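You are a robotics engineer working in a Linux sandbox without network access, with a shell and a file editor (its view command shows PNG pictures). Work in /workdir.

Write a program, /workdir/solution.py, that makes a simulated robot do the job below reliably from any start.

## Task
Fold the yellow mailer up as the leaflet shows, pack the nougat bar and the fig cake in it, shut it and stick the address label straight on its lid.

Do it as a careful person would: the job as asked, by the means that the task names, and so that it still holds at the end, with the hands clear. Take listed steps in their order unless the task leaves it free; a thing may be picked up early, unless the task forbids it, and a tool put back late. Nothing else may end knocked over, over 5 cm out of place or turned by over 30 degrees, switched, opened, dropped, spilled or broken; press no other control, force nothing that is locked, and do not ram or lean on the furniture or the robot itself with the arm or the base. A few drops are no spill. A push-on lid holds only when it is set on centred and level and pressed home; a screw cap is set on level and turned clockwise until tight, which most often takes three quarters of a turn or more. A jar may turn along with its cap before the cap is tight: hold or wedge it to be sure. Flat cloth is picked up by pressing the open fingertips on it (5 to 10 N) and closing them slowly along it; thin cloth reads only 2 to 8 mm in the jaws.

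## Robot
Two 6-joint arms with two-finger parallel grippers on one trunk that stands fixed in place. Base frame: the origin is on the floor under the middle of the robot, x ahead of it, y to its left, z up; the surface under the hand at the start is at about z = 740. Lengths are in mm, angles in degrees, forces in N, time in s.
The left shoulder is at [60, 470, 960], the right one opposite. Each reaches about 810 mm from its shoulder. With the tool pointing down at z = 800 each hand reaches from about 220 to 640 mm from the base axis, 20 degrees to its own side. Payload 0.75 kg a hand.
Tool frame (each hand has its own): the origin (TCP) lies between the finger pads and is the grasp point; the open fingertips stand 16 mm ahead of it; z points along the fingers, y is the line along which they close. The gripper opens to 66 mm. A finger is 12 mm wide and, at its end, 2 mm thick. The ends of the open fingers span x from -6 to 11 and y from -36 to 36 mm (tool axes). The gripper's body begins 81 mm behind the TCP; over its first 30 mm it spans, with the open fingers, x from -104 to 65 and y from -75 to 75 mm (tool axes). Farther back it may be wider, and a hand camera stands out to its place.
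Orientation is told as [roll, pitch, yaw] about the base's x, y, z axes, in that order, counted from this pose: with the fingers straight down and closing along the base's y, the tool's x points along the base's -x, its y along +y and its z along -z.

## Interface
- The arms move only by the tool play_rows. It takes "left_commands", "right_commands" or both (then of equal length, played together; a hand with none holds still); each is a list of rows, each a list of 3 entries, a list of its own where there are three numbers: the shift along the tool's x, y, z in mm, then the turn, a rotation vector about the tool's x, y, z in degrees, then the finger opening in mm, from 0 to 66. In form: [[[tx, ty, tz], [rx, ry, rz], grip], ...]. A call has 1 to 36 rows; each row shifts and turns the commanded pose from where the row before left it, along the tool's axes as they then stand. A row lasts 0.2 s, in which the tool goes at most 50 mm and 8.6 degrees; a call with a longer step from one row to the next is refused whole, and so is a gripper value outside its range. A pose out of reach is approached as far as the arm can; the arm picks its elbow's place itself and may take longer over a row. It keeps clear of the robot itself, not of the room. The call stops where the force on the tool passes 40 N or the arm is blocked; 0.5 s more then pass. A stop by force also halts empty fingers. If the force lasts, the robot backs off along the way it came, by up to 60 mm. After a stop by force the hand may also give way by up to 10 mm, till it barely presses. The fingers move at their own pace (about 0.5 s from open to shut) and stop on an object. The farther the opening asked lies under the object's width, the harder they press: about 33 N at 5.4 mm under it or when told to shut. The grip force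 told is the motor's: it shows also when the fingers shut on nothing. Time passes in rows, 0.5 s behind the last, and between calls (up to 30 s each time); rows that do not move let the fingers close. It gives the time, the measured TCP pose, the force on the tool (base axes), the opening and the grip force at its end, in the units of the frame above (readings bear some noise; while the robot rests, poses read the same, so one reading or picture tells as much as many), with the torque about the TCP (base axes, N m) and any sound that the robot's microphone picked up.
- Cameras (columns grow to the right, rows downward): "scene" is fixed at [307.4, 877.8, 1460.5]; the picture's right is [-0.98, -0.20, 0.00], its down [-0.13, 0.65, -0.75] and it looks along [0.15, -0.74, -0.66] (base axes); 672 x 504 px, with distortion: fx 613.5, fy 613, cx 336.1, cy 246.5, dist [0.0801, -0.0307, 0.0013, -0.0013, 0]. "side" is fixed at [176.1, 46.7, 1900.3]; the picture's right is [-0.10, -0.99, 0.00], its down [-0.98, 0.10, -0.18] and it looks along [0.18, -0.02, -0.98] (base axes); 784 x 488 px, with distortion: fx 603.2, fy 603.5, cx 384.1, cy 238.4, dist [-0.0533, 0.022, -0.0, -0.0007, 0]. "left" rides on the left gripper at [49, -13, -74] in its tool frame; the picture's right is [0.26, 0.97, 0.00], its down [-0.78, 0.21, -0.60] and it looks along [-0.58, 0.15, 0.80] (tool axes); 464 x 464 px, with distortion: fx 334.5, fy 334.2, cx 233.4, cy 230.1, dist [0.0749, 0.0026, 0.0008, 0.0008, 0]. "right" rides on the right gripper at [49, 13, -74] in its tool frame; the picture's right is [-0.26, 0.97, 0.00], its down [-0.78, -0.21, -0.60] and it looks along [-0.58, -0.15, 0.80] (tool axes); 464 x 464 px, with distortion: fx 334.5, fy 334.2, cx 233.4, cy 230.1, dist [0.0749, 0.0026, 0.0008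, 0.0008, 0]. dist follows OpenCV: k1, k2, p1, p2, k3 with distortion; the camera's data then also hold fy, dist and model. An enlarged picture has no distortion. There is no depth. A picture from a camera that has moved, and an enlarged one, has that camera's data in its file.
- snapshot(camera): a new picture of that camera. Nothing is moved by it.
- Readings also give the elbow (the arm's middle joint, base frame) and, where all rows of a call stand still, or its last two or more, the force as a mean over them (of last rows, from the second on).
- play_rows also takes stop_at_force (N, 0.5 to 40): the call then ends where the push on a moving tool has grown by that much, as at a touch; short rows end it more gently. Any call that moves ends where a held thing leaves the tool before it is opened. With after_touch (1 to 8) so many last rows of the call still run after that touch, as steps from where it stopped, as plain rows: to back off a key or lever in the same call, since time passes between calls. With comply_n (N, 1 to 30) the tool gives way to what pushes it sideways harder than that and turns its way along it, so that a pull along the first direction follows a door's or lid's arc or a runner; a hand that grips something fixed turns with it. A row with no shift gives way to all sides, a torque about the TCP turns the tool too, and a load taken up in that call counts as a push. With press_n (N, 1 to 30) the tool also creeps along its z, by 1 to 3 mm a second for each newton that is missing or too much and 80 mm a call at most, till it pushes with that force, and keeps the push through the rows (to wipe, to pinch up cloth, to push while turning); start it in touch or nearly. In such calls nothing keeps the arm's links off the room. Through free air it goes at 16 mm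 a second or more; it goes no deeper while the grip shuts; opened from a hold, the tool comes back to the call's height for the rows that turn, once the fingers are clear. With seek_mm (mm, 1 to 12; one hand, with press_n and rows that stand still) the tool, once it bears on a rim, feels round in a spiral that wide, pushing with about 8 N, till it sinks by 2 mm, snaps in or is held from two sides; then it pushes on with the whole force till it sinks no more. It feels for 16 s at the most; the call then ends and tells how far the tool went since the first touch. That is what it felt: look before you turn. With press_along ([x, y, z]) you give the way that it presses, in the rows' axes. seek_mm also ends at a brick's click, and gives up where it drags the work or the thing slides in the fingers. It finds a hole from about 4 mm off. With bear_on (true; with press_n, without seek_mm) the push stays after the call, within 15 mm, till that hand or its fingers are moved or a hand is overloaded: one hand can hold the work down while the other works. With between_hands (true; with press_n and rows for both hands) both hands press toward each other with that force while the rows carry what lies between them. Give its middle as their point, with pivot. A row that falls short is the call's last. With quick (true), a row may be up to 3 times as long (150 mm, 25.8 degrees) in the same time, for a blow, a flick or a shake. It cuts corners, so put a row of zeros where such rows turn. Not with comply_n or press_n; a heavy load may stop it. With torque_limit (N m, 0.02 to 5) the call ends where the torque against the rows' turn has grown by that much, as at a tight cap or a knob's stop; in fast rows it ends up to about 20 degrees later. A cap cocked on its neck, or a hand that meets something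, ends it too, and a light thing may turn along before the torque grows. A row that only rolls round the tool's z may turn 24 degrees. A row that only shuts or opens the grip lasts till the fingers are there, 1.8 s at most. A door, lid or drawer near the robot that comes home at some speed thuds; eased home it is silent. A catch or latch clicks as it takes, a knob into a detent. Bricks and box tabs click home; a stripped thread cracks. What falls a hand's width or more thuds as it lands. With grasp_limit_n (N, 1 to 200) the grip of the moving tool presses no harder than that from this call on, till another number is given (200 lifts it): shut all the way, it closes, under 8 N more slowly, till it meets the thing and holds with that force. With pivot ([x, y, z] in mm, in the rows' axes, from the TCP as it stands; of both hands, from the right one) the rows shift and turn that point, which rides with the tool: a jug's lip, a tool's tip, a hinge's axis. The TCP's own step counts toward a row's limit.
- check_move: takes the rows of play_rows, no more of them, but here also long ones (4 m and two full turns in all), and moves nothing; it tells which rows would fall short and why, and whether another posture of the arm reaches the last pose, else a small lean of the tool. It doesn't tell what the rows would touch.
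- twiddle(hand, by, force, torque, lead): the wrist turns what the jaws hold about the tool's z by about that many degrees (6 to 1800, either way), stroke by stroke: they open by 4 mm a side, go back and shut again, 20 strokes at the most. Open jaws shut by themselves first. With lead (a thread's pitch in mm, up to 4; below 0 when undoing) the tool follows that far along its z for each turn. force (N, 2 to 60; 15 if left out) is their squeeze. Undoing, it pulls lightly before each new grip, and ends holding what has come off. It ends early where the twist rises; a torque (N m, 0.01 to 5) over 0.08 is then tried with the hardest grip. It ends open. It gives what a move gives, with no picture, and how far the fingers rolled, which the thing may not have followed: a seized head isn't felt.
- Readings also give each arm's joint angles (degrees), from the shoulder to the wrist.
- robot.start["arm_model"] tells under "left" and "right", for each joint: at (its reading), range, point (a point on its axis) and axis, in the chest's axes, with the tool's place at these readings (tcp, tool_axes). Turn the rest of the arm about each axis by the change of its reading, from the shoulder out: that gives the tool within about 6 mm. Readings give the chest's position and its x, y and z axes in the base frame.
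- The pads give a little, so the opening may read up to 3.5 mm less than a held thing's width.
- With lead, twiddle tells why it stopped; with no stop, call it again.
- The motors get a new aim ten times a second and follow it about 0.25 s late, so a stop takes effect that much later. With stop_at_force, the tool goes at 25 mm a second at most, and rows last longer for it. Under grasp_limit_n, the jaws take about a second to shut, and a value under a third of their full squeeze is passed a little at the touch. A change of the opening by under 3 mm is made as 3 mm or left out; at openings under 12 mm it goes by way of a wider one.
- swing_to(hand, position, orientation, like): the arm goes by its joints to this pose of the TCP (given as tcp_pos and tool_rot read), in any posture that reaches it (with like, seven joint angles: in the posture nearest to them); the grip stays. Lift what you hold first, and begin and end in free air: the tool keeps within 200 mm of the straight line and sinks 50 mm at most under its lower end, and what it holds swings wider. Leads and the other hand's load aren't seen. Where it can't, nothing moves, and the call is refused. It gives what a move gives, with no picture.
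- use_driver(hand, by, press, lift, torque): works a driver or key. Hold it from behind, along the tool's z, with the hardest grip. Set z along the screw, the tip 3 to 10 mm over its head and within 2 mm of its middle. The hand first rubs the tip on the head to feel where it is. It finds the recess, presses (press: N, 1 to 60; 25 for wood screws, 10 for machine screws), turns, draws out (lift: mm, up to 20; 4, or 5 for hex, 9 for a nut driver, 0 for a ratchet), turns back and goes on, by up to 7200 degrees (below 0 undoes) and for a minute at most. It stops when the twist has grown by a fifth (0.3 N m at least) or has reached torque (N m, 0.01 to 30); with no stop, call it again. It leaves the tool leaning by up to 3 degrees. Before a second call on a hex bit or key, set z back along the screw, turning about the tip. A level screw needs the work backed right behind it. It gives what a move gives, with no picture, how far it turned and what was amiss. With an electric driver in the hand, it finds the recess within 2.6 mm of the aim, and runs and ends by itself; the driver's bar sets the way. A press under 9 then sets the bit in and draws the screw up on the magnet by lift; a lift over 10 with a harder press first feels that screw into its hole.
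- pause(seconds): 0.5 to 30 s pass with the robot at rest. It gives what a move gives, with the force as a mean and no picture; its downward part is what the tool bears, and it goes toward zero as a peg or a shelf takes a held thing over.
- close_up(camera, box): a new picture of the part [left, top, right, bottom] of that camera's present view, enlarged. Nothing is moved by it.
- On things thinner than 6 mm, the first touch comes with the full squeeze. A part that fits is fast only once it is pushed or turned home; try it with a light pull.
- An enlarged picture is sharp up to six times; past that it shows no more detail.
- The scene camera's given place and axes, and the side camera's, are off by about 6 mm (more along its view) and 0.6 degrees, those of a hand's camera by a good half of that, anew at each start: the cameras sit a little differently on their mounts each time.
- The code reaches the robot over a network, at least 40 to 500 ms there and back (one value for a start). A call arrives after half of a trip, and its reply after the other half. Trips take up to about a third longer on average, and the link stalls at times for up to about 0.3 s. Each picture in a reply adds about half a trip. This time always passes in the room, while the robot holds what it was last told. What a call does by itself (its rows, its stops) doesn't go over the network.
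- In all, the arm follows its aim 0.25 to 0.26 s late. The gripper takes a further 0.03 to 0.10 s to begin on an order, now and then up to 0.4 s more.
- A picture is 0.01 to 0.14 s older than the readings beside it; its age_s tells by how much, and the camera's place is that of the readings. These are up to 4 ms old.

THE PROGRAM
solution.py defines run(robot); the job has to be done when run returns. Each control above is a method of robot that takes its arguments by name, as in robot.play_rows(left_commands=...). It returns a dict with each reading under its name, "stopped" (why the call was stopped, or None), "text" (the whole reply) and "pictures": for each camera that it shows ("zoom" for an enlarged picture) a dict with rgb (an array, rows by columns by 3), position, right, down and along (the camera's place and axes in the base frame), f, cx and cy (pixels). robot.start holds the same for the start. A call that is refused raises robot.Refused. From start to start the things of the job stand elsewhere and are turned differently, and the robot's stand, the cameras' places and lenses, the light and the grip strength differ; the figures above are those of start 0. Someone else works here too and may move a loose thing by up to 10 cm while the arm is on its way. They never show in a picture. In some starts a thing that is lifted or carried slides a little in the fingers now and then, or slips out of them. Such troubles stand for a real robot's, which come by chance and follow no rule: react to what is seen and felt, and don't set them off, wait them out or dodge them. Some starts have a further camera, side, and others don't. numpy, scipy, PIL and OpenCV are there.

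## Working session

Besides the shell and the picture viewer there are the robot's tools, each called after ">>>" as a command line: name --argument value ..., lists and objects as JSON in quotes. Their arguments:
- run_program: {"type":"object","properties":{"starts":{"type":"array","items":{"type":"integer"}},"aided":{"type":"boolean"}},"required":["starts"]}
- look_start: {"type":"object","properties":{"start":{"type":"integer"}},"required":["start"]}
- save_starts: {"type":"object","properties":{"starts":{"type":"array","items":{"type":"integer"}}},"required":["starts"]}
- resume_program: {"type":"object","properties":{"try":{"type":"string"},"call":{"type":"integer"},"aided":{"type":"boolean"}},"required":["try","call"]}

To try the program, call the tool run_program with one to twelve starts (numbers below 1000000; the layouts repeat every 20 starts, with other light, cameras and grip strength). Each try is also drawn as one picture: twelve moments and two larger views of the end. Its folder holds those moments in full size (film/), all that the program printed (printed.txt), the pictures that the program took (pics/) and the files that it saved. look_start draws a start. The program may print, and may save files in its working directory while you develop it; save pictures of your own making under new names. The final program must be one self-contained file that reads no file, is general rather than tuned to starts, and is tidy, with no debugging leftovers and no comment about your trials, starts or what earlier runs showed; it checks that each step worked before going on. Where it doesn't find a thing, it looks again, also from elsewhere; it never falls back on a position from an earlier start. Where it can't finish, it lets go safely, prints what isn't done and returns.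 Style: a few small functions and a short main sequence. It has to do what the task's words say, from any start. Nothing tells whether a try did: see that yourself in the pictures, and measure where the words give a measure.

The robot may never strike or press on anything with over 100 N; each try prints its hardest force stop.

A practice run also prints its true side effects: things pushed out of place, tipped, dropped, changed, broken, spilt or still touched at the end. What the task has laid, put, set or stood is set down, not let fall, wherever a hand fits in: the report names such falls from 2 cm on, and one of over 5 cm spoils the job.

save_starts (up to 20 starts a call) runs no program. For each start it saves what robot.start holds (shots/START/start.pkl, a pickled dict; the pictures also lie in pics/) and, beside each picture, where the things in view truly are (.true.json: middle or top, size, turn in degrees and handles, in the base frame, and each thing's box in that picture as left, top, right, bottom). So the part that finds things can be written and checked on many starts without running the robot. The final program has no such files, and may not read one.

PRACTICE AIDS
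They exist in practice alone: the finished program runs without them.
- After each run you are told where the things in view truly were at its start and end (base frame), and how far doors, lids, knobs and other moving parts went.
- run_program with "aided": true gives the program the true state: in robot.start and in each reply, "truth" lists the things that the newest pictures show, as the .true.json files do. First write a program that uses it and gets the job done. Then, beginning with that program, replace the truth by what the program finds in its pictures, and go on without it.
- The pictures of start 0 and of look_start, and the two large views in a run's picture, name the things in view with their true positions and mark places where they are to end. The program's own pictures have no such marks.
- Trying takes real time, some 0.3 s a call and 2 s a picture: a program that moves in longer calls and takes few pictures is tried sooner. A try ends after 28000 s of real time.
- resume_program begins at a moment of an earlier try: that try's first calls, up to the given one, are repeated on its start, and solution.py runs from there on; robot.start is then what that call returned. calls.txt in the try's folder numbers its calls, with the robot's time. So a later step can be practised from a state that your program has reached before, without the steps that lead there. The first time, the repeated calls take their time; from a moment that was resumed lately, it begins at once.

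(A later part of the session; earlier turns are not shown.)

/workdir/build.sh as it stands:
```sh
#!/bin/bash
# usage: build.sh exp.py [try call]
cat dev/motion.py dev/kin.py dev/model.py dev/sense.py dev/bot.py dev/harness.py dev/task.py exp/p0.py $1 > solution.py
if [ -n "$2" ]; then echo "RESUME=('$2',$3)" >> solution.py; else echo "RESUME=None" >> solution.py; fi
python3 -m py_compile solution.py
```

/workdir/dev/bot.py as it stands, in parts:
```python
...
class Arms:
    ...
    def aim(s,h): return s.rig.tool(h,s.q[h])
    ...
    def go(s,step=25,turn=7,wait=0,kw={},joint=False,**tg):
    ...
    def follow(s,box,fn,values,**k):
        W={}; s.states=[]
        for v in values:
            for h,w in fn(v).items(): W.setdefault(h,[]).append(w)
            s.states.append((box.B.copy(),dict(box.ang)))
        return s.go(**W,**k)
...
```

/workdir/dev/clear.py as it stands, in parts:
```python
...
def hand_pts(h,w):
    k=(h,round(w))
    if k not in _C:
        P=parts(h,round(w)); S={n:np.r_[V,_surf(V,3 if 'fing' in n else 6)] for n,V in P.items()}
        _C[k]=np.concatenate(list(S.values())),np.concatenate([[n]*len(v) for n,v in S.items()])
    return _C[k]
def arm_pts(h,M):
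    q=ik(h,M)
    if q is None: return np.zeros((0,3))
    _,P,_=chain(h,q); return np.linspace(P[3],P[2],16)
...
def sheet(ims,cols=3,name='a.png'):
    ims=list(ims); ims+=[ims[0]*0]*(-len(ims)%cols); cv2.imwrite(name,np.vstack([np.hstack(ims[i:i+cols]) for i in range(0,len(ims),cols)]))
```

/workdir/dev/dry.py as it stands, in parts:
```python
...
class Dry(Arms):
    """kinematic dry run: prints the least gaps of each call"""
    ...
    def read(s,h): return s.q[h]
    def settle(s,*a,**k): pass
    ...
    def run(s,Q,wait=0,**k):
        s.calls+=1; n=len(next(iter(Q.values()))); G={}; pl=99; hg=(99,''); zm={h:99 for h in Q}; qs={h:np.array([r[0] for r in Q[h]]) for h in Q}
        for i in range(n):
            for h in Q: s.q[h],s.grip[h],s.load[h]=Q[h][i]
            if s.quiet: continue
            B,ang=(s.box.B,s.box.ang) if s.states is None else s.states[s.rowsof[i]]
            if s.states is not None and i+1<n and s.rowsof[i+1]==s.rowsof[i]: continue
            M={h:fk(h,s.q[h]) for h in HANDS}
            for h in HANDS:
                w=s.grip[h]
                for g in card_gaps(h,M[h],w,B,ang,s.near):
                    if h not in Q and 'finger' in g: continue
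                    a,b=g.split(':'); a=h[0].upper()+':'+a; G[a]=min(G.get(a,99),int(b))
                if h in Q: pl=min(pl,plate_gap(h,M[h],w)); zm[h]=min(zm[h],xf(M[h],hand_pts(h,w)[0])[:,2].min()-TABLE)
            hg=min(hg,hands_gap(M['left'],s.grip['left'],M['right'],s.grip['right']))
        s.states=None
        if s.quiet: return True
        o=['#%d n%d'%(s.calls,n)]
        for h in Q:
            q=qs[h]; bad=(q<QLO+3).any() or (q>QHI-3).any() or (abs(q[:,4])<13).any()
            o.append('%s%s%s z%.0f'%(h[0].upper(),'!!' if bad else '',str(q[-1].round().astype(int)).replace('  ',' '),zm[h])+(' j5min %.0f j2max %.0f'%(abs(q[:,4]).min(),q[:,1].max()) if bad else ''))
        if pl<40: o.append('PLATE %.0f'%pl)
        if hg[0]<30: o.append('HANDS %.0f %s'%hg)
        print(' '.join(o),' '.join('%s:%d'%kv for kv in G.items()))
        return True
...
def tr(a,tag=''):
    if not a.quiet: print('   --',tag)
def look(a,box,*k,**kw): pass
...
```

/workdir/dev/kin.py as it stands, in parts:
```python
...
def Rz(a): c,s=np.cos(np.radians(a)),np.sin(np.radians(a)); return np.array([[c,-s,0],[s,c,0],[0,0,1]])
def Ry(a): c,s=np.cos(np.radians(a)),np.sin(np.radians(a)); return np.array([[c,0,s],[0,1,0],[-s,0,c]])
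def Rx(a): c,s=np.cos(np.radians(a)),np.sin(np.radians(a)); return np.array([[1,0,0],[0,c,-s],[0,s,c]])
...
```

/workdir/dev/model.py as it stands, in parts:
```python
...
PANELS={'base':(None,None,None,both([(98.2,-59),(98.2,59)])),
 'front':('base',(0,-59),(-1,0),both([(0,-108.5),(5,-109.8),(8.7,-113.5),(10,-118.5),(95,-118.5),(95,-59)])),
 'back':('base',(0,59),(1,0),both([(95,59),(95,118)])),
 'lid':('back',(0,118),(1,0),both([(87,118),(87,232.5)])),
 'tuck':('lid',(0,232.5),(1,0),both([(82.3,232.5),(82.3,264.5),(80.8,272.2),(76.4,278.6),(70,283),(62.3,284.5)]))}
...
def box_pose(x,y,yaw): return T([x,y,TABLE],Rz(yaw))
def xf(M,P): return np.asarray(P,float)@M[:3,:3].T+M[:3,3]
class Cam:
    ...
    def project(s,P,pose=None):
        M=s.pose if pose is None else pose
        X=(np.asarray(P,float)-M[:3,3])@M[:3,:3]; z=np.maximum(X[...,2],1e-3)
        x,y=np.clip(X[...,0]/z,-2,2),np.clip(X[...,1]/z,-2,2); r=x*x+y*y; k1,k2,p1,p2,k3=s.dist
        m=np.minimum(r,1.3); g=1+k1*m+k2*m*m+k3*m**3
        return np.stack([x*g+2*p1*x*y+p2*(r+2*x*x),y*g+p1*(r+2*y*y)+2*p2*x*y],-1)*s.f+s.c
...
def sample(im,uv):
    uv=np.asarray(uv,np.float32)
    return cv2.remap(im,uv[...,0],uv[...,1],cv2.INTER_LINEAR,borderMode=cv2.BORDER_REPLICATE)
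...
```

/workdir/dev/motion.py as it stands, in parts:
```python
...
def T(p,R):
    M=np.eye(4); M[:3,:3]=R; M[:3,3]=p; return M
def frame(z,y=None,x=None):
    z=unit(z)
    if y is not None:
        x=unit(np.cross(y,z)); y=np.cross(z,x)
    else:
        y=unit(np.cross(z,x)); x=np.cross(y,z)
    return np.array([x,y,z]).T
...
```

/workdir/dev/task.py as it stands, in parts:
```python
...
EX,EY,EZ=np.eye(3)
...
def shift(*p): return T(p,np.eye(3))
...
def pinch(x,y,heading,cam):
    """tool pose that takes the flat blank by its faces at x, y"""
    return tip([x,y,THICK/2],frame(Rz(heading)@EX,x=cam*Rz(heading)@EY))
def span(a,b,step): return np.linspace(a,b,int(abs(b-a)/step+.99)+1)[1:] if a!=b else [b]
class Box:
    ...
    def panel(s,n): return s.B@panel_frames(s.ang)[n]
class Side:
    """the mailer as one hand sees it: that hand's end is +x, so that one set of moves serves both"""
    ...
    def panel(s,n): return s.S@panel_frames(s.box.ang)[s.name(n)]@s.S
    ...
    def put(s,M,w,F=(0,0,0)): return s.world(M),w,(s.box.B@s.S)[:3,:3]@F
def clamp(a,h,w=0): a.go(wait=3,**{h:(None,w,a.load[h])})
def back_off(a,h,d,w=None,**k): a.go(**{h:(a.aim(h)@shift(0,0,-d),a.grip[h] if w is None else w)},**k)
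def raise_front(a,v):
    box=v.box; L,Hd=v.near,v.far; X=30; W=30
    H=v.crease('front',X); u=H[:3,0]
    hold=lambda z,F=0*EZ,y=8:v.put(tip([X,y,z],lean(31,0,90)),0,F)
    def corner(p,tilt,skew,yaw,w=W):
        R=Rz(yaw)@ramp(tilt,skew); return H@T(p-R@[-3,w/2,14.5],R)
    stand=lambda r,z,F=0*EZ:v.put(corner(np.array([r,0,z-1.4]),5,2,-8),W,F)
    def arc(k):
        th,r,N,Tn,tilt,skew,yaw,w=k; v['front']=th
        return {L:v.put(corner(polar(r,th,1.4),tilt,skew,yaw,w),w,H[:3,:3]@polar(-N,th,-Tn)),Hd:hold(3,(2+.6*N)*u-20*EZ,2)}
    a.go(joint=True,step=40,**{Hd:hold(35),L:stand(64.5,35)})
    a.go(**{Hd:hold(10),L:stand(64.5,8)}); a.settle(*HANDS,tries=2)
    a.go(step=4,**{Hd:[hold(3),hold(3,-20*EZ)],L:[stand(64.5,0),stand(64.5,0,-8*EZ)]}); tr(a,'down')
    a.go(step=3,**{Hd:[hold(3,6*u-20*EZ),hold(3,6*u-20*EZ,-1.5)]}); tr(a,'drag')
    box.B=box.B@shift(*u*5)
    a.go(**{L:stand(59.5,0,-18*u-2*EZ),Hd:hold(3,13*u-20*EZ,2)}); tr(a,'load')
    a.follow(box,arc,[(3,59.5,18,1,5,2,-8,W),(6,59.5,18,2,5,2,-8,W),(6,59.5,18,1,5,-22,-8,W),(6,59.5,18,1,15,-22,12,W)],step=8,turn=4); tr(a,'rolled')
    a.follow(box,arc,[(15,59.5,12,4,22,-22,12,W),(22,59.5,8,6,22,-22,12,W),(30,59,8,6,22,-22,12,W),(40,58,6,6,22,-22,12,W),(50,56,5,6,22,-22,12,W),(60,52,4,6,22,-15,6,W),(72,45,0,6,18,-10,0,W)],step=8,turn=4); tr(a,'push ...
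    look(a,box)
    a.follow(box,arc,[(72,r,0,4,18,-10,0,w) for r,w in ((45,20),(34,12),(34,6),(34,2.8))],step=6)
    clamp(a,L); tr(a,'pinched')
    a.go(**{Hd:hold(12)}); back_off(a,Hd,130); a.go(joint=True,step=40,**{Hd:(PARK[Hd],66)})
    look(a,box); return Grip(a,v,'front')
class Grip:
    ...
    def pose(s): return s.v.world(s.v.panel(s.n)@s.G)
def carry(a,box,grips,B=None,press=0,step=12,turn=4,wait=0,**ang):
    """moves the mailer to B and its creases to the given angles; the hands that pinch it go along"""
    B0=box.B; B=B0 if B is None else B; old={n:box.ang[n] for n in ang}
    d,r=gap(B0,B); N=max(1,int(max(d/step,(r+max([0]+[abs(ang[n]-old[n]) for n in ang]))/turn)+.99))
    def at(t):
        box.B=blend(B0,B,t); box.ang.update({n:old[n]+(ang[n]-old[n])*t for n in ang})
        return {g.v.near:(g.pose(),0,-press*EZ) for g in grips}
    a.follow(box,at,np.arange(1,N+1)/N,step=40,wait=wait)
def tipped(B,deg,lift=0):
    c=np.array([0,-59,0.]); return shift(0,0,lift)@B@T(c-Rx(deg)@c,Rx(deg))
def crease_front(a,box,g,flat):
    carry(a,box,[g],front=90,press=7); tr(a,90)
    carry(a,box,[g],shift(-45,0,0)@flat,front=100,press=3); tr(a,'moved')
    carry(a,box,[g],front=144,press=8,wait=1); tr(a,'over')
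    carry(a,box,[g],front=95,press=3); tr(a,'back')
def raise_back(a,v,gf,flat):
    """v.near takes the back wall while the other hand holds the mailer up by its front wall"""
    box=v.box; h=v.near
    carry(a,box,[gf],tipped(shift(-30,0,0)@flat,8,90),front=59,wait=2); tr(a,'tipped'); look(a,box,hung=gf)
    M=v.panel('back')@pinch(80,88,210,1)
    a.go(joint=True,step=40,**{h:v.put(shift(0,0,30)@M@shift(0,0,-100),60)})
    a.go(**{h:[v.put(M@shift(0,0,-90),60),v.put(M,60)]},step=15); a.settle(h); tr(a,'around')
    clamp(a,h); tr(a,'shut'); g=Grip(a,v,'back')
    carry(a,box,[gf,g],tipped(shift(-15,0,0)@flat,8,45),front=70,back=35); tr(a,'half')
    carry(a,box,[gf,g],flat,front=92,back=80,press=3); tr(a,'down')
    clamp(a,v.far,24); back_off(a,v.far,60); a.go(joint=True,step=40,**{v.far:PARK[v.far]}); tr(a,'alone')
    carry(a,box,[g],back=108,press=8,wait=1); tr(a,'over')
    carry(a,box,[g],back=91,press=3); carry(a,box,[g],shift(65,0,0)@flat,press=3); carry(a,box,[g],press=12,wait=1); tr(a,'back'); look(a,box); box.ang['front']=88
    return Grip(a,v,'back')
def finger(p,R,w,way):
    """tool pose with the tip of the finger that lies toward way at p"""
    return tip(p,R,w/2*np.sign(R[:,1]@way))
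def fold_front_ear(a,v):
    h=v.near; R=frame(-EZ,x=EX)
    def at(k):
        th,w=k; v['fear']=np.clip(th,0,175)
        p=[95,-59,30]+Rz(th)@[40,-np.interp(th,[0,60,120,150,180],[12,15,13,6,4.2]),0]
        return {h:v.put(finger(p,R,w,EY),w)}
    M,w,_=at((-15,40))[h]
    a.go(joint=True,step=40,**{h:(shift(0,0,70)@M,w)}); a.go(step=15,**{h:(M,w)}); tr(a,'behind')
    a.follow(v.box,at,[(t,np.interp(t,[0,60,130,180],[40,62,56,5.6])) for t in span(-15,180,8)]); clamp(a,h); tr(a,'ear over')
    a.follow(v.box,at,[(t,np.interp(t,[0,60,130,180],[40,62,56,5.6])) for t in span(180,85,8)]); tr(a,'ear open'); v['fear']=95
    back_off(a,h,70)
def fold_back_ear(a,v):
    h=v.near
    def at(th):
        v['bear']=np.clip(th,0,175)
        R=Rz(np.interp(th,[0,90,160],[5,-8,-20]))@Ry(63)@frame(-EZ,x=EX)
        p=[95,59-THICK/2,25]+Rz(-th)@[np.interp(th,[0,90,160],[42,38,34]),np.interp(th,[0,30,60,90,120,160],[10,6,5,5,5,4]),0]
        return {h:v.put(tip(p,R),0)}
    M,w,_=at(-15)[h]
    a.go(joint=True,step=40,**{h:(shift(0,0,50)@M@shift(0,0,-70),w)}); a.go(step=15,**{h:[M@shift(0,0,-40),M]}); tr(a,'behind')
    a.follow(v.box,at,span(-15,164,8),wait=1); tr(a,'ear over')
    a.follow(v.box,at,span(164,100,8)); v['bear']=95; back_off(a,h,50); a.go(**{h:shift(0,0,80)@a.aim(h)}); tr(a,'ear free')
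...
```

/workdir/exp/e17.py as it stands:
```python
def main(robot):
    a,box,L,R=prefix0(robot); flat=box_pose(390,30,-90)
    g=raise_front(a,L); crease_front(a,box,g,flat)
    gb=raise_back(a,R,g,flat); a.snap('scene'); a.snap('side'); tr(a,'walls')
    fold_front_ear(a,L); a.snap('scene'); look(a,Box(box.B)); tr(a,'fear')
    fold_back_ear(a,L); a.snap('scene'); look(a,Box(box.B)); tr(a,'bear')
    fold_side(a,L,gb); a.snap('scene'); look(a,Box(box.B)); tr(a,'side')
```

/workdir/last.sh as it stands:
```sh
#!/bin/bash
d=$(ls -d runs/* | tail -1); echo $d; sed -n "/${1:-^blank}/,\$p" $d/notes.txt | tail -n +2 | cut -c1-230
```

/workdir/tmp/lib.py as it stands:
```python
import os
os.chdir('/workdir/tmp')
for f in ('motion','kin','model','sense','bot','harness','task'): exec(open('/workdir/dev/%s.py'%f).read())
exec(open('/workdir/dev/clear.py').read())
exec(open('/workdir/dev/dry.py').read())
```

```bash
cd /workdir; ./last.sh ^pushed | uniq | sed 's/aim.*err/err/; s/rot \[[^]]*\]//' | cut -c1-170
```

```text
runs/030_start11
    l # 58 err [4.7 1.6 3. ]  F [-9.  10.7  3.1] w 30.6
    r # 58 err [-0.7  1.1  2.8]  F [ 4.4  1.2 17.8] w 0.0
look moved [-0.2  7.   0. ] [ 0.  0. -2.]
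pinched # 61 t 134.9 ([427.0, 32.0, 741.0], -98.0, 0) front=71 
    l # 61 err [2.6 0.1 2.8]  F [-1.2 -3.   4.7] w 1.7
look moved [-3.7  5.6  0. ] [ 0.  0. -1.]
90 # 66 t 147.3 ([428.0, 32.0, 741.0], -98.0, 0) front=90 
    l # 66 err [-0.3  0.3 -0.4]  F [-8.8  9.2 12.5] w 2.0
moved # 67 t 149.6 ([349.0, 34.0, 742.0], -89.0, 0) front=97 
    l # 67 err [ 4.2  1.9 -1. ]  F [ 7.3 -9.3 -3. ] w 2.0
over # 68 t 152.7 ([345.0, 32.0, 741.0], -89.0, 0) front=141 fearR=-7 fearL=-7 
    l # 68 err [1.5 1.2 0.9]  F [-10.9  10.9  16.3] w 2.0
back # 69 t 155.9 ([345.0, 33.0, 742.0], -89.0, 0) front=95 fearR=-1 fearL=-1 
    l # 69 err [ 2.8  1.2 -1.1]  F [ 7.7 -8.7 -1.9] w 1.7
tipped # 70 t 159.2 ([357.0, 33.0, 818.0], -90.0, 14) front=38 fearR=-1 fearL=-1 
    l # 70 err [ 1.8  1.3 -0.9]  F [  3.1 -10.1  -4.8] w 1.7
hung [360.5  32.1 816.2] ([357.0, 33.0, 817.0], -90.0, 14)
FAIL joint limit right [ 15.  75.  40.  82. 104. -24.]
```

```bash
cd /workdir
python3 - <<'E'
s=open('dev/task.py').read()
i=s.index("    carry(a,box,[gf],tipped(shift(-30"); j=s.index("    clamp(a,v.far,24)")
s=s[:i]+'''    for t in (8,16,25,35): carry(a,box,[gf],sloped(flat,-t*2.3,225.5*np.sin(np.radians(t)),t),front=np.interp(t,[0,35],[90,58]),step=20,turn=6)
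    tr(a,'tipped'); look(a,box,hung=gf)
    M=v.panel('back')@pinch(80,88,210,1)
    a.go(joint=True,step=40,**{h:v.put(shift(0,0,30)@M@shift(0,0,-100),56)})
    a.go(**{h:[v.put(M@shift(0,0,-90),56),v.put(M,56)]},step=15); a.settle(h); tr(a,'around')
    clamp(a,h); tr(a,'shut'); g=Grip(a,v,'back')
    carry(a,box,[gf,g],sloped(flat,-55,90,15),front=75,back=45); tr(a,'half')
    carry(a,box,[gf,g],flat,front=92,back=80,press=3); tr(a,'down')
'''+s[j:]
s=s.replace("def crease_front","""def sloped(B,dy,dz,deg):
    c=np.array([0,59,0.]); return B@T(c-Rx(-deg)@c+[0,dy,dz],Rx(-deg))
def crease_front""")
open('dev/task.py','w').write(s)
E
cat > tmp/t2.py <<'E'
exec(open('/workdir/tmp/lib.py').read())
box=Box(box_pose(425,30,-90)); a=Dry(box); L=Side(box,-1); R=Side(box,1); a.quiet=True; flat=box_pose(390,30,-90)
g=raise_front(a,L);  crease_front(a,box,g,flat); a.quiet=False; gb=raise_back(a,R,g,flat)
E
python3 tmp/t2.py | cut -c1-200; ./build.sh exp/e17.py 030_start11 69
```

```text
#17 n4 L[ 55 29 94  8 50 -40] z45 L:front/finger+1:-1
#18 n3 L[ 56 23 93  8 57 -37] z96 L:front/finger+1:-1
#19 n3 L[ 58 19 90  8 65 -35] z99 L:front/finger+1:-1
#20 n4 L[ 59 15 84  8 73 -33] z99 L:front/finger+1:-1
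   -- tipped
#21 n22 R!![ 17 69 68 96 108 -15] z-5 j5min 79 j2max 69 
#22 n9 R!![ 29 66 76 103 101 -20] z-27 j5min 101 j2max 71 
   -- around
#23 n1 R[ 29 66 76 103 101 -20] z-1 R:back/finger+1:-1 R:bearR/finger+1:-1 R:wingR/finger+1:-1
   -- shut
#24 n17 L[ 59 19 94  6 58 -34] z99 R[ 27 54 75 79 80 -64] z5 L:front/finger+1:-1 R:back/finger+1:-1 R:bearR/finger+1:-1 R:wingR/finger+1:-1
   -- half
#25 n13 L[ 53 36 91 11 46 -44] z33 R[ 30  52  86  85  53 -118] z21 L:front/finger+1:-1 R:back/finger+1:-1 R:bearR/finger+1:-1 R:wingR/finger+1:-1
   -- down
#26 n1 L[ 53 36 91 11 46 -44] z32 
#27 n3 L[ 52 29 91 10 54 -43] z52 
#28 n9 L[ 15 -14 117  0  77 -103] z99 
   -- alone
#29 n7 R[ 34  46 101 113  43 -166] z13 R:back/finger+1:-1 R:bearR/finger+1:-1 R:wingR/finger+1:-1
   -- over
#30 n5 R[ 31  49  93  93  47 -135] z14 R:back/finger+1:-1 R:bearR/finger+1:-1 R:wingR/finger+1:-1
#31 n6 R[ 28  56  75  82  50 -122] z20 R:back/finger+1:-1 R:bearR/finger+1:-1 R:wingR/finger+1:-1
#32 n2 R[ 28  56  75  82  50 -122] z20 R:back/finger+1:-1 R:bearR/finger+1:-1 R:wingR/finger+1:-1
   -- back
```

```bash
cd /workdir; python3 - <<'E'
s=open('dev/task.py').read()
s=s.replace("""    M=v.panel('back')@pinch(80,88,210,1)
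""","""    v['back']=20; M=v.panel('back')@pinch(80,88,210,1); v['back']=0
""")
s=s.replace("[v.put(M@shift(0,0,-90),56),v.put(M,56)]","[v.put(M@shift(0,0,-70),60),v.put(M,60)]").replace("M@shift(0,0,-100),56)","M@shift(0,0,-80),60)")
s=s.replace("clamp(a,h); tr(a,'shut'); g=Grip(a,v,'back')","clamp(a,h); tr(a,'shut'); v['back']=17; g=Grip(a,v,'back')")
s=s.replace("(8,16,25,35)","(8,16,25,37)").replace("[0,35],[90,58]","[0,37],[90,58]")
open('dev/task.py','w').write(s)
E
python3 tmp/t2.py | cut -c1-200 | sed -n 4,12p; ./build.sh exp/e17.py 030_start11 69
```

```text
#20 n4 L[ 58 16 82 10 76 -33] z99 L:front/finger+1:-1
   -- tipped
#21 n19 R[ 19 63 68 90 103 -25] z43 
#22 n8 R[ 28 61 76 95 96 -32] z21 R:wingR/finger-1:-1
   -- around
#23 n1 R[ 28 61 76 95 96 -32] z31 R:back/finger-1:1 R:bearR/finger-1:-1 R:wingR/finger-1:1
   -- shut
#24 n13 L[ 59 19 94  6 58 -34] z99 R[ 28 53 76 79 79 -67] z34 L:front/finger+1:-1 R:back/finger-1:-1 R:bearR/finger-1:-1 R:wingR/finger-1:-1
   -- half
```

```bash
cd /workdir; sed -i "s/v\['back'\]=20; M=v.panel('back')@pinch(80,88,210,1)/v['back']=15; M=shift(0,0,-6)@v.panel('back')@pinch(80,88,210,1)/; s/v\['back'\]=17; g=Grip/v['back']=8; g=Grip/" dev/task.py
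python3 - <<'E'
s=open('/workdir/dev/task.py').read()
s=s.replace("clamp(a,h); tr(a,'shut'); v['back']=8; g=Grip(a,v,'back')","v['back']=15; g=Grip(a,v,'back'); g.G=pinch(80,88,210,1); a.go(wait=3,**{h:(g.pose(),0)}); tr(a,'shut')")
open('/workdir/dev/task.py','w').write(s)
E
python3 tmp/t2.py | cut -c1-200 | sed -n 6,10p; ./build.sh exp/e17.py 030_start11 69
```

```text
#21 n20 R[ 19 64 70 92 104 -24] z28 
#22 n8 R[ 29 62 77 98 98 -29] z6 
   -- around
#23 n1 R[ 29 62 76 98 98 -28] z24 R:back/finger+1:-1 R:bearR/finger+1:-1 R:wingR/finger+1:-1
   -- shut
```

>>> resume_program --try "030_start11" --call 69 --aided true

```text
start 11: the program ran to its end; ended at 170 s after 6 calls; force stops 0; side effects: sweets box front is still touched; picture: runs/031_start11/film.png
truly, at the start (base frame, mm): yellow mailer middle [333.0, -6.0, 741.0], turned -96.0 degrees; nougat bar middle [501.0, 412.0, 748.0], turned 69.0 degrees; yellow mailer inside top [337.0, -7.0, 743.0], turned -96.0 degrees; fig cake middle [291.0, 330.0, 749.0], turned 147.0 degrees; address label middle [477.0, -396.0, 816.0], turned -68.0 degrees; yellow mailer left inner wall middle [353.0, 186.0, 741.0], turned to 0.0 degrees (shut 90.0, open 0.0); yellow mailer left wall top middle [349.0, 154.0, 741.0], turned to 0.0 degrees (shut 90.0, open 0.0); yellow mailer left outer wall middle [346.0, 121.0, 741.0], turned to -0.0 degrees (shut 90.0, open 0.0); yellow mailer left back ear middle [432.0, 105.0, 741.0], turned to 0.0 degrees (shut 90.0, open 0.0); yellow mailer right outer wall middle [319.0, -134.0, 741.0], turned to -0.0 degrees (shut 90.0, open 0.0); yellow mailer right wall top middle [316.0, -166.0, 741.0], turned to 0.0 degrees (shut 90.0, open 0.0); yellow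 mailer right back ear middle [407.0, -136.0, 741.0], turned to 0.0 degrees (shut 90.0, open 0.0); yellow mailer left front ear middle [258.0, 123.0, 741.0], turned to -0.0 degrees (shut 90.0, open 0.0); yellow mailer right inner wall middle [313.0, -198.0, 741.0], turned to 0.0 degrees (shut 90.0, open 0.0); yellow mailer right front ear middle [233.0, -118.0, 741.0], turned to -0.0 degrees (shut 90.0, open 0.0); yellow mailer back wall middle [421.0, -16.0, 741.0], turned to -0.0 degrees (shut 90.0, open 0.0)
truly, at the end (base frame, mm): yellow mailer middle [314.0, 30.0, 914.0], turned -89.0 degrees; nougat bar middle [501.0, 412.0, 748.0], turned 69.0 degrees; yellow mailer inside top [318.0, 30.0, 913.0], turned -89.0 degrees; fig cake middle [291.0, 330.0, 749.0], turned 147.0 degrees; address label middle [477.0, -396.0, 816.0], turned -68.0 degrees; yellow mailer front wall middle [271.0, 30.0, 980.0], turned to 57.4 degrees (shut 90.0, open 0.0); yellow mailer right back ear middle [384.0, -91.0, 861.0], turned to 0.1 degrees (shut 90.0, open 0.0); yellow mailer right lid wing middle [455.0, -79.0, 807.0], turned to 0.2 degrees (shut 90.0, open 0.0); yellow mailer left front ear middle [269.0, 151.0, 978.0], turned to -1.2 degrees (shut 90.0, open 0.0); yellow mailer left outer wall middle [313.0, 158.0, 913.0], turned to 0.3 degrees (shut 90.0, open 0.0); yellow mailer right wall top middle [316.0, -131.0, 915.0], turned to 0.0 degrees (shut 90.0, open 0.0); yellow mailer right outer wall middle [315.0, -98.0, 915.0], turned to 0.1 degrees (shut 90.0, open 0.0); yellow mailer right inner wall middle [316.0, -164.0, 916.0], turned to 0.0 degrees (shut 90.0, open 0.0); yellow mailer right front ear middle [272.0, -91.0, 980.0], turned to -1.2 degrees (shut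 90.0, open 0.0); yellow mailer left wall top middle [313.0, 190.0, 913.0], turned to -0.0 degrees (shut 90.0, open 0.0); yellow mailer back wall middle [384.0, 30.0, 859.0], turned to 0.9 degrees (shut 90.0, open 0.0)
truly, parts that move: yellow mailer left inner wall turns from 90 (shut) to 0 (open) degrees: 0 at the start, 0 to 0 on the way, 0 at the end; yellow mailer left wall top turns from 90 (shut) to 0 (open) degrees: 0 at the start, 0 to 0 on the way, -0 at the end; yellow mailer left outer wall turns from 90 (shut) to 0 (open) degrees: -0 at the start, -0 to 0.3 on the way, 0.3 at the end; yellow mailer left back ear turns from 90 (shut) to 0 (open) degrees: 0 at the start, 0 to 0.3 on the way, 0.3 at the end; yellow mailer right outer wall turns from 90 (shut) to 0 (open) degrees: -0 at the start, -0 to 0.2 on the way, 0.1 at the end; yellow mailer right wall top turns from 90 (shut) to 0 (open) degrees: 0 at the start, 0 to 0 on the way, 0 at the end; yellow mailer right back ear turns from 90 (shut) to 0 (open) degrees: 0 at the start, 0 to 0.2 on the way, 0.1 at the end; yellow mailer left front ear turns from 90 (shut) to 0 (open) degrees: -0 at the start, -6.7 to -0 on the way, -1.2 at the end
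STOP 75 stopped in row 20 (right hand): the arm was blocked (forearm on something outside); the commanded pose is now the measured one []
FAIL stopped
```

```bash
cd /workdir; cat > last.sh <<'E'
#!/bin/bash
d=$(ls -d runs/* | tail -1); echo $d; sed -n "/${1:-^blank}/,\$p" $d/notes.txt | tail -n +2 | uniq | sed 's/aim.*err/err/; s/ rot \[[^]]*\]//; s/ t [0-9.]* / /; s/\.0\([],]\)/\1/g; s/  */ /g' | cut -c1-200
E
./last.sh '^back # 69'
```

```text
runs/031_start11
 l # 69 err [ 2.8 1.2 -1.1] F [ 7.7 -8.7 -1.9] w 1.7
tipped # 73 ([315, 30, 911], -89, 38) front=58 back=1 fearR=-1 fearL=-1 
 l # 73 err [ 1.3 -0.6 -1.5] F [ 1.1 -1. -6.5] w 1.7
hung [317.9 29.8 909.3] ([315, 30, 912], -89, 38)
FAIL stopped
```

```bash
cd /workdir; cat tmp/lay.py | head -30; python3 - <<'E'
import json,glob
t=json.load(open(sorted(glob.glob('shots/11/pics/*side*.true.json'))[0]))
print([ (x['name'],x.get('size')) for x in (t if isinstance(t,list) else t['things']) if 'mailer' not in x['name']])
E
ls shots/11/pics; for i in $(seq 0 19); do ls shots/$i/pics | grep -c side.png; done | tr '\n' ' '
```

```text
import json,glob
for s in range(20):
    T={}
    for f in sorted(glob.glob(f'shots/{s}/pics/*.true.json')):
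        for t in json.load(open(f))['things']: T[t['name']]=t
    g=lambda n:('%4d %4d %4d'%(*T[n]['centre'][:2],T[n]['yaw'])) if n in T else '      -       '
    import pickle; st=pickle.load(open(f'shots/{s}/start.pkl','rb'))
    print('%2d'%s,'|',g('yellow mailer'),'|',g('nougat bar'),'|',g('fig cake'),'|',g('address label'),'|',[int(v) for v in st['pictures']['scene']['position']])
[('nougat bar', [135.0, 45.0, 17.0]), ('fig cake', [100.0, 50.0, 18.0]), ('address label', [76.0, 50.0, 0.0])]
000_left.json
000_left.png
000_left.true.json
000_right.json
000_right.png
000_right.true.json
000_scene.json
000_scene.png
000_scene.true.json
000_side.json
000_side.png
000_side.true.json
1 1 1 1 1 1 1 1 1 1 1 1 1 1 1 1 1 1 1 1 
```

```bash
cd /workdir; cat > tmp/maps.py <<'E'
exec(open('/workdir/tmp/lib.py').read())
import json,glob
ims=[]
for s in range(20):
    st=pickle.load(open(f'/workdir/shots/{s}/start.pkl','rb')); c=Cam(st['pictures']['side'])
    px=4.; X,Y=np.meshgrid(np.arange(900,100,-px),np.arange(720,-560,-px),indexing='ij')
    im=sample(c.rgb,c.project(np.stack([X,Y,0*X+742],-1)))[...,::-1].copy()
    im=np.clip(im*(110/np.median(im[...,1][40:160,60:260])),0,255).astype(np.uint8)
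    P=lambda x,y:(int((720-y)/px),int((900-x)/px))
    B=box_pose(390,30,-90)
    for v in PANELS.values(): cv2.polylines(im,[np.array([P(*p[:2]) for p in xf(B,np.c_[np.array(v[3]),np.zeros(len(v[3]))])])],True,(255,0,255),1)
    cv2.putText(im,str(s),(3,14),0,.5,(0,0,255),2); ims.append(im)
sheet(ims,4)
E
python3 tmp/maps.py
```

```text
(no output)
```

View /workdir/tmp/a.png

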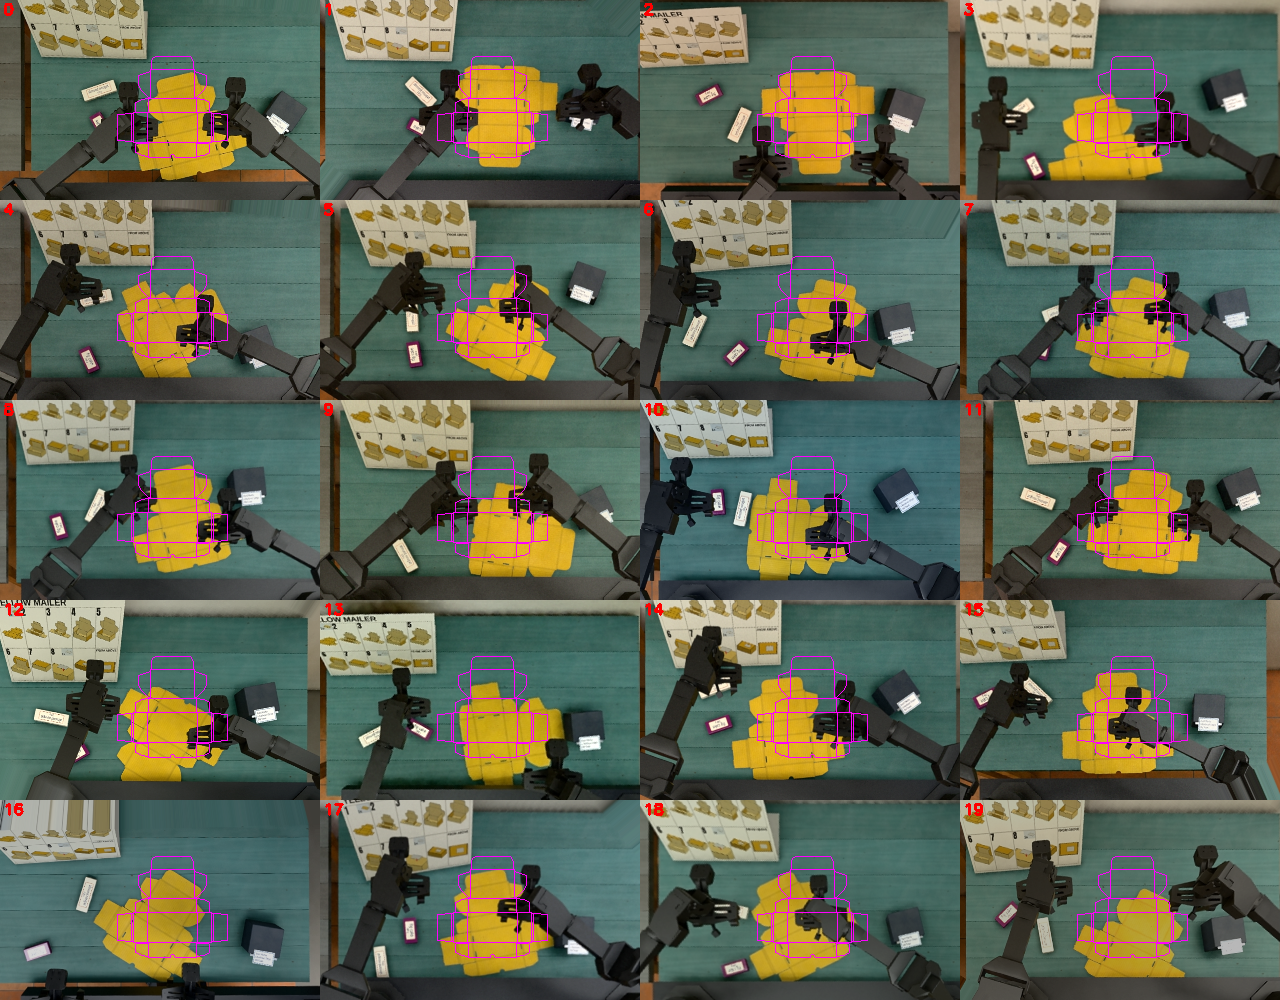

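```bash
cd /workdir
python3 - <<'E'
s=open('dev/task.py').read()
s=s.replace("""def sloped(B,dy,dz,deg):
    c=np.array([0,59,0.]); return B@T(c-Rx(-deg)@c+[0,dy,dz],Rx(-deg))""","""def about(c,R): return T(np.array(c,float)-R@c,R)
def sloped(B,dy,dz,deg,roll=0): return B@about([-62,0,0],Ry(-roll))@shift(0,dy,dz)@about([0,59,0],Rx(-deg))""")
s=s.replace("sloped(flat,-t*2.3,225.5*np.sin(np.radians(t)),t)","sloped(shift(0,-t*1.1,0)@flat,-t*2.3,225.5*np.sin(np.radians(t)),t,t*.4)")
s=s.replace("sloped(flat,-55,90,15)","sloped(shift(0,-10,0)@flat,-55,85,15,5)")
open('dev/task.py','w').write(s)
s=open('dev/dry.py').read()
s=s.replace("        if pl<40:","        if 'right' in Q and fd<45: o.append('FEEDER %.0f'%fd)\n        if pl<40:").replace("pl=99;","pl=99; fd=99;")
s=s.replace("            hg=min(hg,","""            W=np.r_[xf(M['right'],hand_pts('right',s.grip['right'])[0]),arm_pts('right',M['right'])-[0,0,40]]
            fd=min(fd,np.hypot(np.maximum(W[:,1]+200,0),np.maximum(W[:,2]-817,0)).min())
            hg=min(hg,""")
open('dev/dry.py','w').write(s)
E
python3 tmp/t2.py | cut -c1-200 | sed 's/[LR]:[a-zA-Z]*\/finger[-+]1:-1//g'
```

```text
#17 n4 L[ 54 28 95 12 47 -43] z45 
#18 n3 L[ 55 21 97 15 51 -43] z98 
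#19 n3 L[ 54 14 98 18 55 -45] z99 
#20 n4 L[ 52  5 100 22 60 -47] z99 
   -- tipped
#21 n20 R[ 18 50 76 83 96 -11] z99 FEEDER 25 
#22 n8 R[ 28 50 84 88 88 -17] z76 FEEDER 1 
   -- around
#23 n1 R[ 28 50 83 88 88 -16] z80 FEEDER 32   
   -- shut
#24 n14 L[ 58 16 100 10 52 -38] z99 R[ 28 51 75 75 78 -59] z69 FEEDER 27    
   -- half
#25 n13 L[ 53 36 91 11 46 -44] z33 R[ 30  52  86  85  53 -118] z21 FEEDER 2    
   -- down
#26 n1 L[ 53 36 91 11 46 -44] z32 
#27 n3 L[ 52 29 91 10 54 -43] z52 
#28 n9 L[ 15 -14 117  0  77 -103] z99 
   -- alone
#29 n7 R[ 34  46 101 113  43 -166] z13 FEEDER 0   
   -- over
#30 n5 R[ 31  49  93  93  47 -135] z14 FEEDER 0   
#31 n6 R[ 28  56  75  82  50 -122] z20 FEEDER 7   
#32 n2 R[ 28  56  75  82  50 -122] z20 FEEDER 7   
   -- back
```

```bash
cd /workdir; sed -i 's/pinch(80,88,210,1)/pinch(80,89,214,1)/g' dev/task.py; python3 tmp/t2.py | cut -c1-200 | sed 's/[LR]:[a-zA-Z]*\/finger[-+]1:-1//g' | grep R; ./build.sh exp/e17.py 030_start11 69
```

```text
#21 n20 R[ 19 55 69 83 100 -8] z96 FEEDER 19 
#22 n8 R[ 28 53 79 87 92 -15] z72 FEEDER 0 R:wingR/motor:4
#23 n1 R[ 28 53 78 87 92 -14] z77 FEEDER 31  R:lid/finger+1:5  
#24 n14 L[ 58 16 100 10 52 -38] z99 R[ 28 53 70 71 81 -55] z73 FEEDER 28   R:lid/finger+1:5   R:lid/finger-1:5
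#25 n13 L[ 53 36 91 11 46 -44] z33 R[ 30  51  84  79  51 -112] z26 FEEDER 13   R:lid/finger+1:5   R:lid/finger-1:5
#29 n7 R[ 35  44 102 111  38 -163] z21 FEEDER 7  R:lid/finger+1:5   R:lid/finger-1:5
#30 n5 R[ 32  47  92  88  44 -129] z23 FEEDER 10  R:lid/finger+1:5   R:lid/finger-1:5
#31 n6 R[ 28  55  74  76  48 -116] z27 FEEDER 18  R:lid/finger+1:5  
#32 n2 R[ 28  55  74  76  48 -116] z27 FEEDER 18  R:lid/finger+1:5  
```

>>> resume_program --try "030_start11" --call 69 --aided true

```text
start 11: the program ran to its end; ended at 198 s after 23 calls; force stops 1, the hardest at 47 N; side effects: sweets box back is still touched; sweets box left front ear is still touched; picture: runs/032_start11/film.png
truly, at the start (base frame, mm): yellow mailer middle [333.0, -6.0, 741.0], turned -96.0 degrees; nougat bar middle [501.0, 412.0, 748.0], turned 69.0 degrees; yellow mailer inside top [337.0, -7.0, 743.0], turned -96.0 degrees; fig cake middle [291.0, 330.0, 749.0], turned 147.0 degrees; address label middle [477.0, -396.0, 816.0], turned -68.0 degrees; yellow mailer left inner wall middle [353.0, 186.0, 741.0], turned to 0.0 degrees (shut 90.0, open 0.0); yellow mailer left wall top middle [349.0, 154.0, 741.0], turned to 0.0 degrees (shut 90.0, open 0.0); yellow mailer left outer wall middle [346.0, 121.0, 741.0], turned to -0.0 degrees (shut 90.0, open 0.0); yellow mailer left back ear middle [432.0, 105.0, 741.0], turned to 0.0 degrees (shut 90.0, open 0.0); yellow mailer right outer wall middle [319.0, -134.0, 741.0], turned to -0.0 degrees (shut 90.0, open 0.0); yellow mailer right wall top middle [316.0, -166.0, 741.0], turned to 0.0 degrees (shut 90.0, open 0.0); yellow mailer right back ear middle [407.0, -136.0, 741.0], turned to 0.0 degrees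 (shut 90.0, open 0.0); yellow mailer left front ear middle [258.0, 123.0, 741.0], turned to -0.0 degrees (shut 90.0, open 0.0); yellow mailer right inner wall middle [313.0, -198.0, 741.0], turned to 0.0 degrees (shut 90.0, open 0.0); yellow mailer right front ear middle [233.0, -118.0, 741.0], turned to -0.0 degrees (shut 90.0, open 0.0); yellow mailer back wall middle [421.0, -16.0, 741.0], turned to -0.0 degrees (shut 90.0, open 0.0)
truly, at the end (base frame, mm): yellow mailer middle [447.0, 33.0, 741.0], turned -90.0 degrees; nougat bar middle [501.0, 412.0, 748.0], turned 69.0 degrees; yellow mailer inside top [451.0, 33.0, 743.0], turned -90.0 degrees; fig cake middle [291.0, 330.0, 749.0], turned 147.0 degrees; address label middle [477.0, -396.0, 816.0], turned -68.0 degrees; yellow mailer right back ear middle [507.0, -88.0, 770.0], turned to 0.1 degrees (shut 90.0, open 0.0); yellow mailer left front ear middle [381.0, 154.0, 769.0], turned to 0.5 degrees (shut 90.0, open 0.0); yellow mailer right lid wing middle [509.0, -75.0, 859.0], turned to 1.0 degrees (shut 90.0, open 0.0); yellow mailer right outer wall middle [448.0, -95.0, 742.0], turned to 0.6 degrees (shut 90.0, open 0.0); yellow mailer back wall middle [507.0, 33.0, 771.0], turned to 88.6 degrees (shut 90.0, open 0.0); yellow mailer right wall top middle [448.0, -128.0, 742.0], turned to 0.0 degrees (shut 90.0, open 0.0); yellow mailer left outer wall middle [447.0, 161.0, 742.0], turned to 0.1 degrees (shut 90.0, open 0.0); yellow mailer lid middle [509.0, 33.0, 858.0], turned to 0.0 degrees (shut 90.0, open 0.0); yellow mailer left wall top middle [447.0, 194.0, 742.0], turned to -0.0 degrees (shut 90.0, open 0.0); yellow mailer right inner wall middle [448.0, -160.0, 743.0], turned to 0.0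 degrees (shut 90.0, open 0.0); yellow mailer right front ear middle [381.0, -88.0, 769.0], turned to -1.2 degrees (shut 90.0, open 0.0)
truly, parts that move: yellow mailer left inner wall turns from 90 (shut) to 0 (open) degrees: 0 at the start, 0 to 0 on the way, 0 at the end; yellow mailer left wall top turns from 90 (shut) to 0 (open) degrees: 0 at the start, 0 to 0 on the way, -0 at the end; yellow mailer left outer wall turns from 90 (shut) to 0 (open) degrees: -0 at the start, -0 to 0.3 on the way, 0.1 at the end; yellow mailer left back ear turns from 90 (shut) to 0 (open) degrees: 0 at the start, 0 to 0.3 on the way, 0.3 at the end; yellow mailer right outer wall turns from 90 (shut) to 0 (open) degrees: -0 at the start, -0 to 0.7 on the way, 0.6 at the end; yellow mailer right wall top turns from 90 (shut) to 0 (open) degrees: 0 at the start, 0 to 0 on the way, 0 at the end; yellow mailer right back ear turns from 90 (shut) to 0 (open) degrees: 0 at the start, 0 to 0.1 on the way, 0.1 at the end; yellow mailer left front ear turns from 90 (shut) to 0 (open) degrees: -0 at the start, -1.2 to 0.5 on the way, 0.5 at the end
STOP 92 stopped in row 5 (left hand): the force on the tool passed its limit at 47 N (the readings are from after the stop); the commanded pose is now the measured one []
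FAIL stopped
```

```bash
cd /workdir; ./last.sh '^back # 69'
```

```text
runs/032_start11
 l # 69 err [ 2.8 1.2 -1.1] F [ 7.7 -8.7 -1.9] w 1.7
tipped # 73 ([315, 37, 922], -90, 40) front=58 back=1 fearR=-1 fearL=-1 
 l # 73 err [ 1.2 0.7 -1. ] F [ 6.7 -10.2 -0.5] w 1.7
hung [317.9 36.3 920. ] ([315, 38, 922], -90, 40)
around # 77 ([314, 39, 923], -90, 41) front=58 back=1 lid=1 fearR=-1 fearL=-1 
 r # 77 err [0.5 0.7 0.7] F [11.5 4.8 -7.5] w 59.8
shut # 78 ([316, 40, 926], -90, 37) front=61 back=10 fearR=-1 wingR=1 fearL=-1 
 r # 78 err [2.8 3. 5. ] F [-3. -0.7 -1.8] w 2.0
half # 79 ([334, 31, 847], -90, 14) front=78 back=39 fearR=-1 wingR=1 fearL=-1 
 l # 79 err [-0.2 0.3 -2.5] F [-5.3 7.7 -0.7] w 1.7
 r # 79 err [2.4 0.4 0.1] F [14.7 6.7 -4.2] w 2.0
down # 80 ([385, 31, 742], -90, 0) front=94 back=77 fearR=-1 wingR=1 fearL=-1 
 l # 80 err [-0.1 -0.2 -1.2] F [-10.7 13.9 8.1] w 2.0
 r # 80 err [ 0.3 -1.2 -1.8] F [ 7.3 1.1 -0.1] w 2.0
alone # 83 ([386, 31, 742], -90, 0) front=74 back=78 fearR=-1 wingR=1 
 l # 83 err [-0.5 0.1 1. ] F [ 8.6 -2.6 1.3] w 23.8
over # 84 ([386, 31, 741], -90, 0) front=74 back=106 fearR=-1 wingR=1 
 r # 84 err [ 0.3 -0.8 -1.1] F [4.7 1.1 1.4] w 2.0
back # 87 ([446, 34, 742], -90, 0) front=73 back=89 outerR=1 fearR=-1 wingR=1 
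 r # 87 err [-3.4 2.6 -1.2] F [-10.6 -2.7 16.8] w 2.0
look moved [-1.7 -5.5 0. ] [0. 0. 0.]
walls # 90 ([446, 34, 742], -90, 0) front=73 back=89 outerR=1 fearR=-1 wingR=1 
 r # 90 err [-3.4 2.6 -1.2] F [-10.6 -2.7 16.8] w 2.0
FAIL stopped
```

```bash
cd /workdir
python3 - <<'E'
s=open('dev/task.py').read()
s=s.replace("look(a,box); box.ang['front']=88\n","look(a,box)\n")
i=s.index("def fold_front_ear"); j=s.index("def fold_back_ear")
s=s[:i]+'''def fold_front_ear(a,v):
    h=v.near; R=frame(-EZ,x=EX); wall=v['front']
    def at(th):
        w=np.interp(th,[0,60,130,180],[30,62,56,5.6]); v['fear']=np.clip(th,0,175); v['front']=np.interp(th,[0,60],[wall,90])
        p=np.array([95,-59,30])+Rz(th)@[40,-np.interp(th,[0,60,120,150,180],[12,15,13,6,4.2]),0]-EY*48*np.cos(np.radians(v['front']))
        return {h:v.put(finger(p,R,w,EY),w)}
    M,w,_=at(-15)[h]
    a.go(joint=True,step=40,**{h:(shift(0,0,70)@M,w)}); a.go(step=15,**{h:(M,w)}); tr(a,'behind')
    for t0,t1 in ((-15,60),(60,120),(120,180)): a.follow(v.box,at,span(t0,t1,8)); tr(a,t1)
    clamp(a,h); tr(a,'ear over')
    a.follow(v.box,at,span(180,85,8)); tr(a,'ear open'); v['fear']=95
    back_off(a,h,70)
'''+s[j:]
open('dev/task.py','w').write(s)
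E
./build.sh exp/e17.py 032_start11 90
```

```text
(no output)
```

>>> resume_program --try "032_start11" --call 90 --aided true

```text
start 11: the program ran to its end; ended at 264 s after 40 calls; force stops 0; side effects: sweets box back is still touched; picture: runs/033_start11/film.png
truly, at the start (base frame, mm): yellow mailer middle [333.0, -6.0, 741.0], turned -96.0 degrees; nougat bar middle [501.0, 412.0, 748.0], turned 69.0 degrees; yellow mailer inside top [337.0, -7.0, 743.0], turned -96.0 degrees; fig cake middle [291.0, 330.0, 749.0], turned 147.0 degrees; address label middle [477.0, -396.0, 816.0], turned -68.0 degrees; yellow mailer left inner wall middle [353.0, 186.0, 741.0], turned to 0.0 degrees (shut 90.0, open 0.0); yellow mailer left wall top middle [349.0, 154.0, 741.0], turned to 0.0 degrees (shut 90.0, open 0.0); yellow mailer left outer wall middle [346.0, 121.0, 741.0], turned to -0.0 degrees (shut 90.0, open 0.0); yellow mailer left back ear middle [432.0, 105.0, 741.0], turned to 0.0 degrees (shut 90.0, open 0.0); yellow mailer right outer wall middle [319.0, -134.0, 741.0], turned to -0.0 degrees (shut 90.0, open 0.0); yellow mailer right wall top middle [316.0, -166.0, 741.0], turned to 0.0 degrees (shut 90.0, open 0.0); yellow mailer right back ear middle [407.0, -136.0, 741.0], turned to 0.0 degrees (shut 90.0, open 0.0); yellow mailer left front ear middle [258.0, 123.0, 741.0], turned to -0.0 degrees (shut 90.0, open 0.0); yellow mailer right inner wall middle [313.0, -198.0, 741.0], turned to 0.0 degrees (shut 90.0, open 0.0); yellow mailer right front ear middle [233.0, -118.0, 741.0], turned to -0.0 degrees (shut 90.0, open 0.0); yellow mailer back wall middle [421.0, -16.0, 741.0], turned to -0.0 degrees (shut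 90.0, open 0.0)
truly, at the end (base frame, mm): yellow mailer middle [440.0, 32.0, 742.0], turned -88.0 degrees; nougat bar middle [501.0, 412.0, 748.0], turned 69.0 degrees; yellow mailer inside top [444.0, 32.0, 743.0], turned -88.0 degrees; fig cake middle [291.0, 330.0, 749.0], turned 147.0 degrees; address label middle [477.0, -396.0, 816.0], turned -68.0 degrees; yellow mailer right back ear middle [505.0, -87.0, 770.0], turned to 0.1 degrees (shut 90.0, open 0.0); yellow mailer right outer wall middle [445.0, -96.0, 742.0], turned to 0.5 degrees (shut 90.0, open 0.0); yellow mailer right lid wing middle [511.0, -74.0, 859.0], turned to 1.0 degrees (shut 90.0, open 0.0); yellow mailer left front ear middle [369.0, 151.0, 768.0], turned to -0.0 degrees (shut 90.0, open 0.0); yellow mailer back wall middle [501.0, 34.0, 771.0], turned to 85.9 degrees (shut 90.0, open 0.0); yellow mailer right wall top middle [446.0, -128.0, 742.0], turned to 0.0 degrees (shut 90.0, open 0.0); yellow mailer left back ear middle [473.0, 137.0, 771.0], turned to 71.7 degrees (shut 90.0, open 0.0); yellow mailer left lid wing middle [504.0, 143.0, 859.0], turned to 0.2 degrees (shut 90.0, open 0.0); yellow mailer left outer wall middle [436.0, 160.0, 742.0], turned to 0.1 degrees (shut 90.0, open 0.0); yellow mailer lid middle [508.0, 35.0, 858.0], turned to 0.0 degrees (shut 90.0, open 0.0); yellow mailer right inner wall middle [447.0, -161.0, 742.0], turned to 0.0 degrees (shut 90.0, open 0.0)
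truly, parts that move: yellow mailer left inner wall turns from 90 (shut) to 0 (open) degrees: 0 at the start, -1 to 13.2 on the way, -1 at the end; yellow mailer left wall top turns from 90 (shut) to 0 (open) degrees: 0 at the start, 0 to 16.5 on the way, 16.5 at the end; yellow mailer left outer wall turns from 90 (shut) to 0 (open) degrees: -0 at the start, -4.3 to 2.2 on the way, 0.1 at the end; yellow mailer left back ear turns from 90 (shut) to 0 (open) degrees: 0 at the start, 0 to 140.3 on the way, 71.7 at the end; yellow mailer right outer wall turns from 90 (shut) to 0 (open) degrees: -0 at the start, -0 to 1 on the way, 0.5 at the end; yellow mailer right wall top turns from 90 (shut) to 0 (open) degrees: 0 at the start, 0 to 0 on the way, 0 at the end; yellow mailer right back ear turns from 90 (shut) to 0 (open) degrees: 0 at the start, 0 to 0.1 on the way, 0.1 at the end; yellow mailer left front ear turns from 90 (shut) to 0 (open) degrees: -0 at the start, -1.2 to 11.1 on the way, -0 at the end
```

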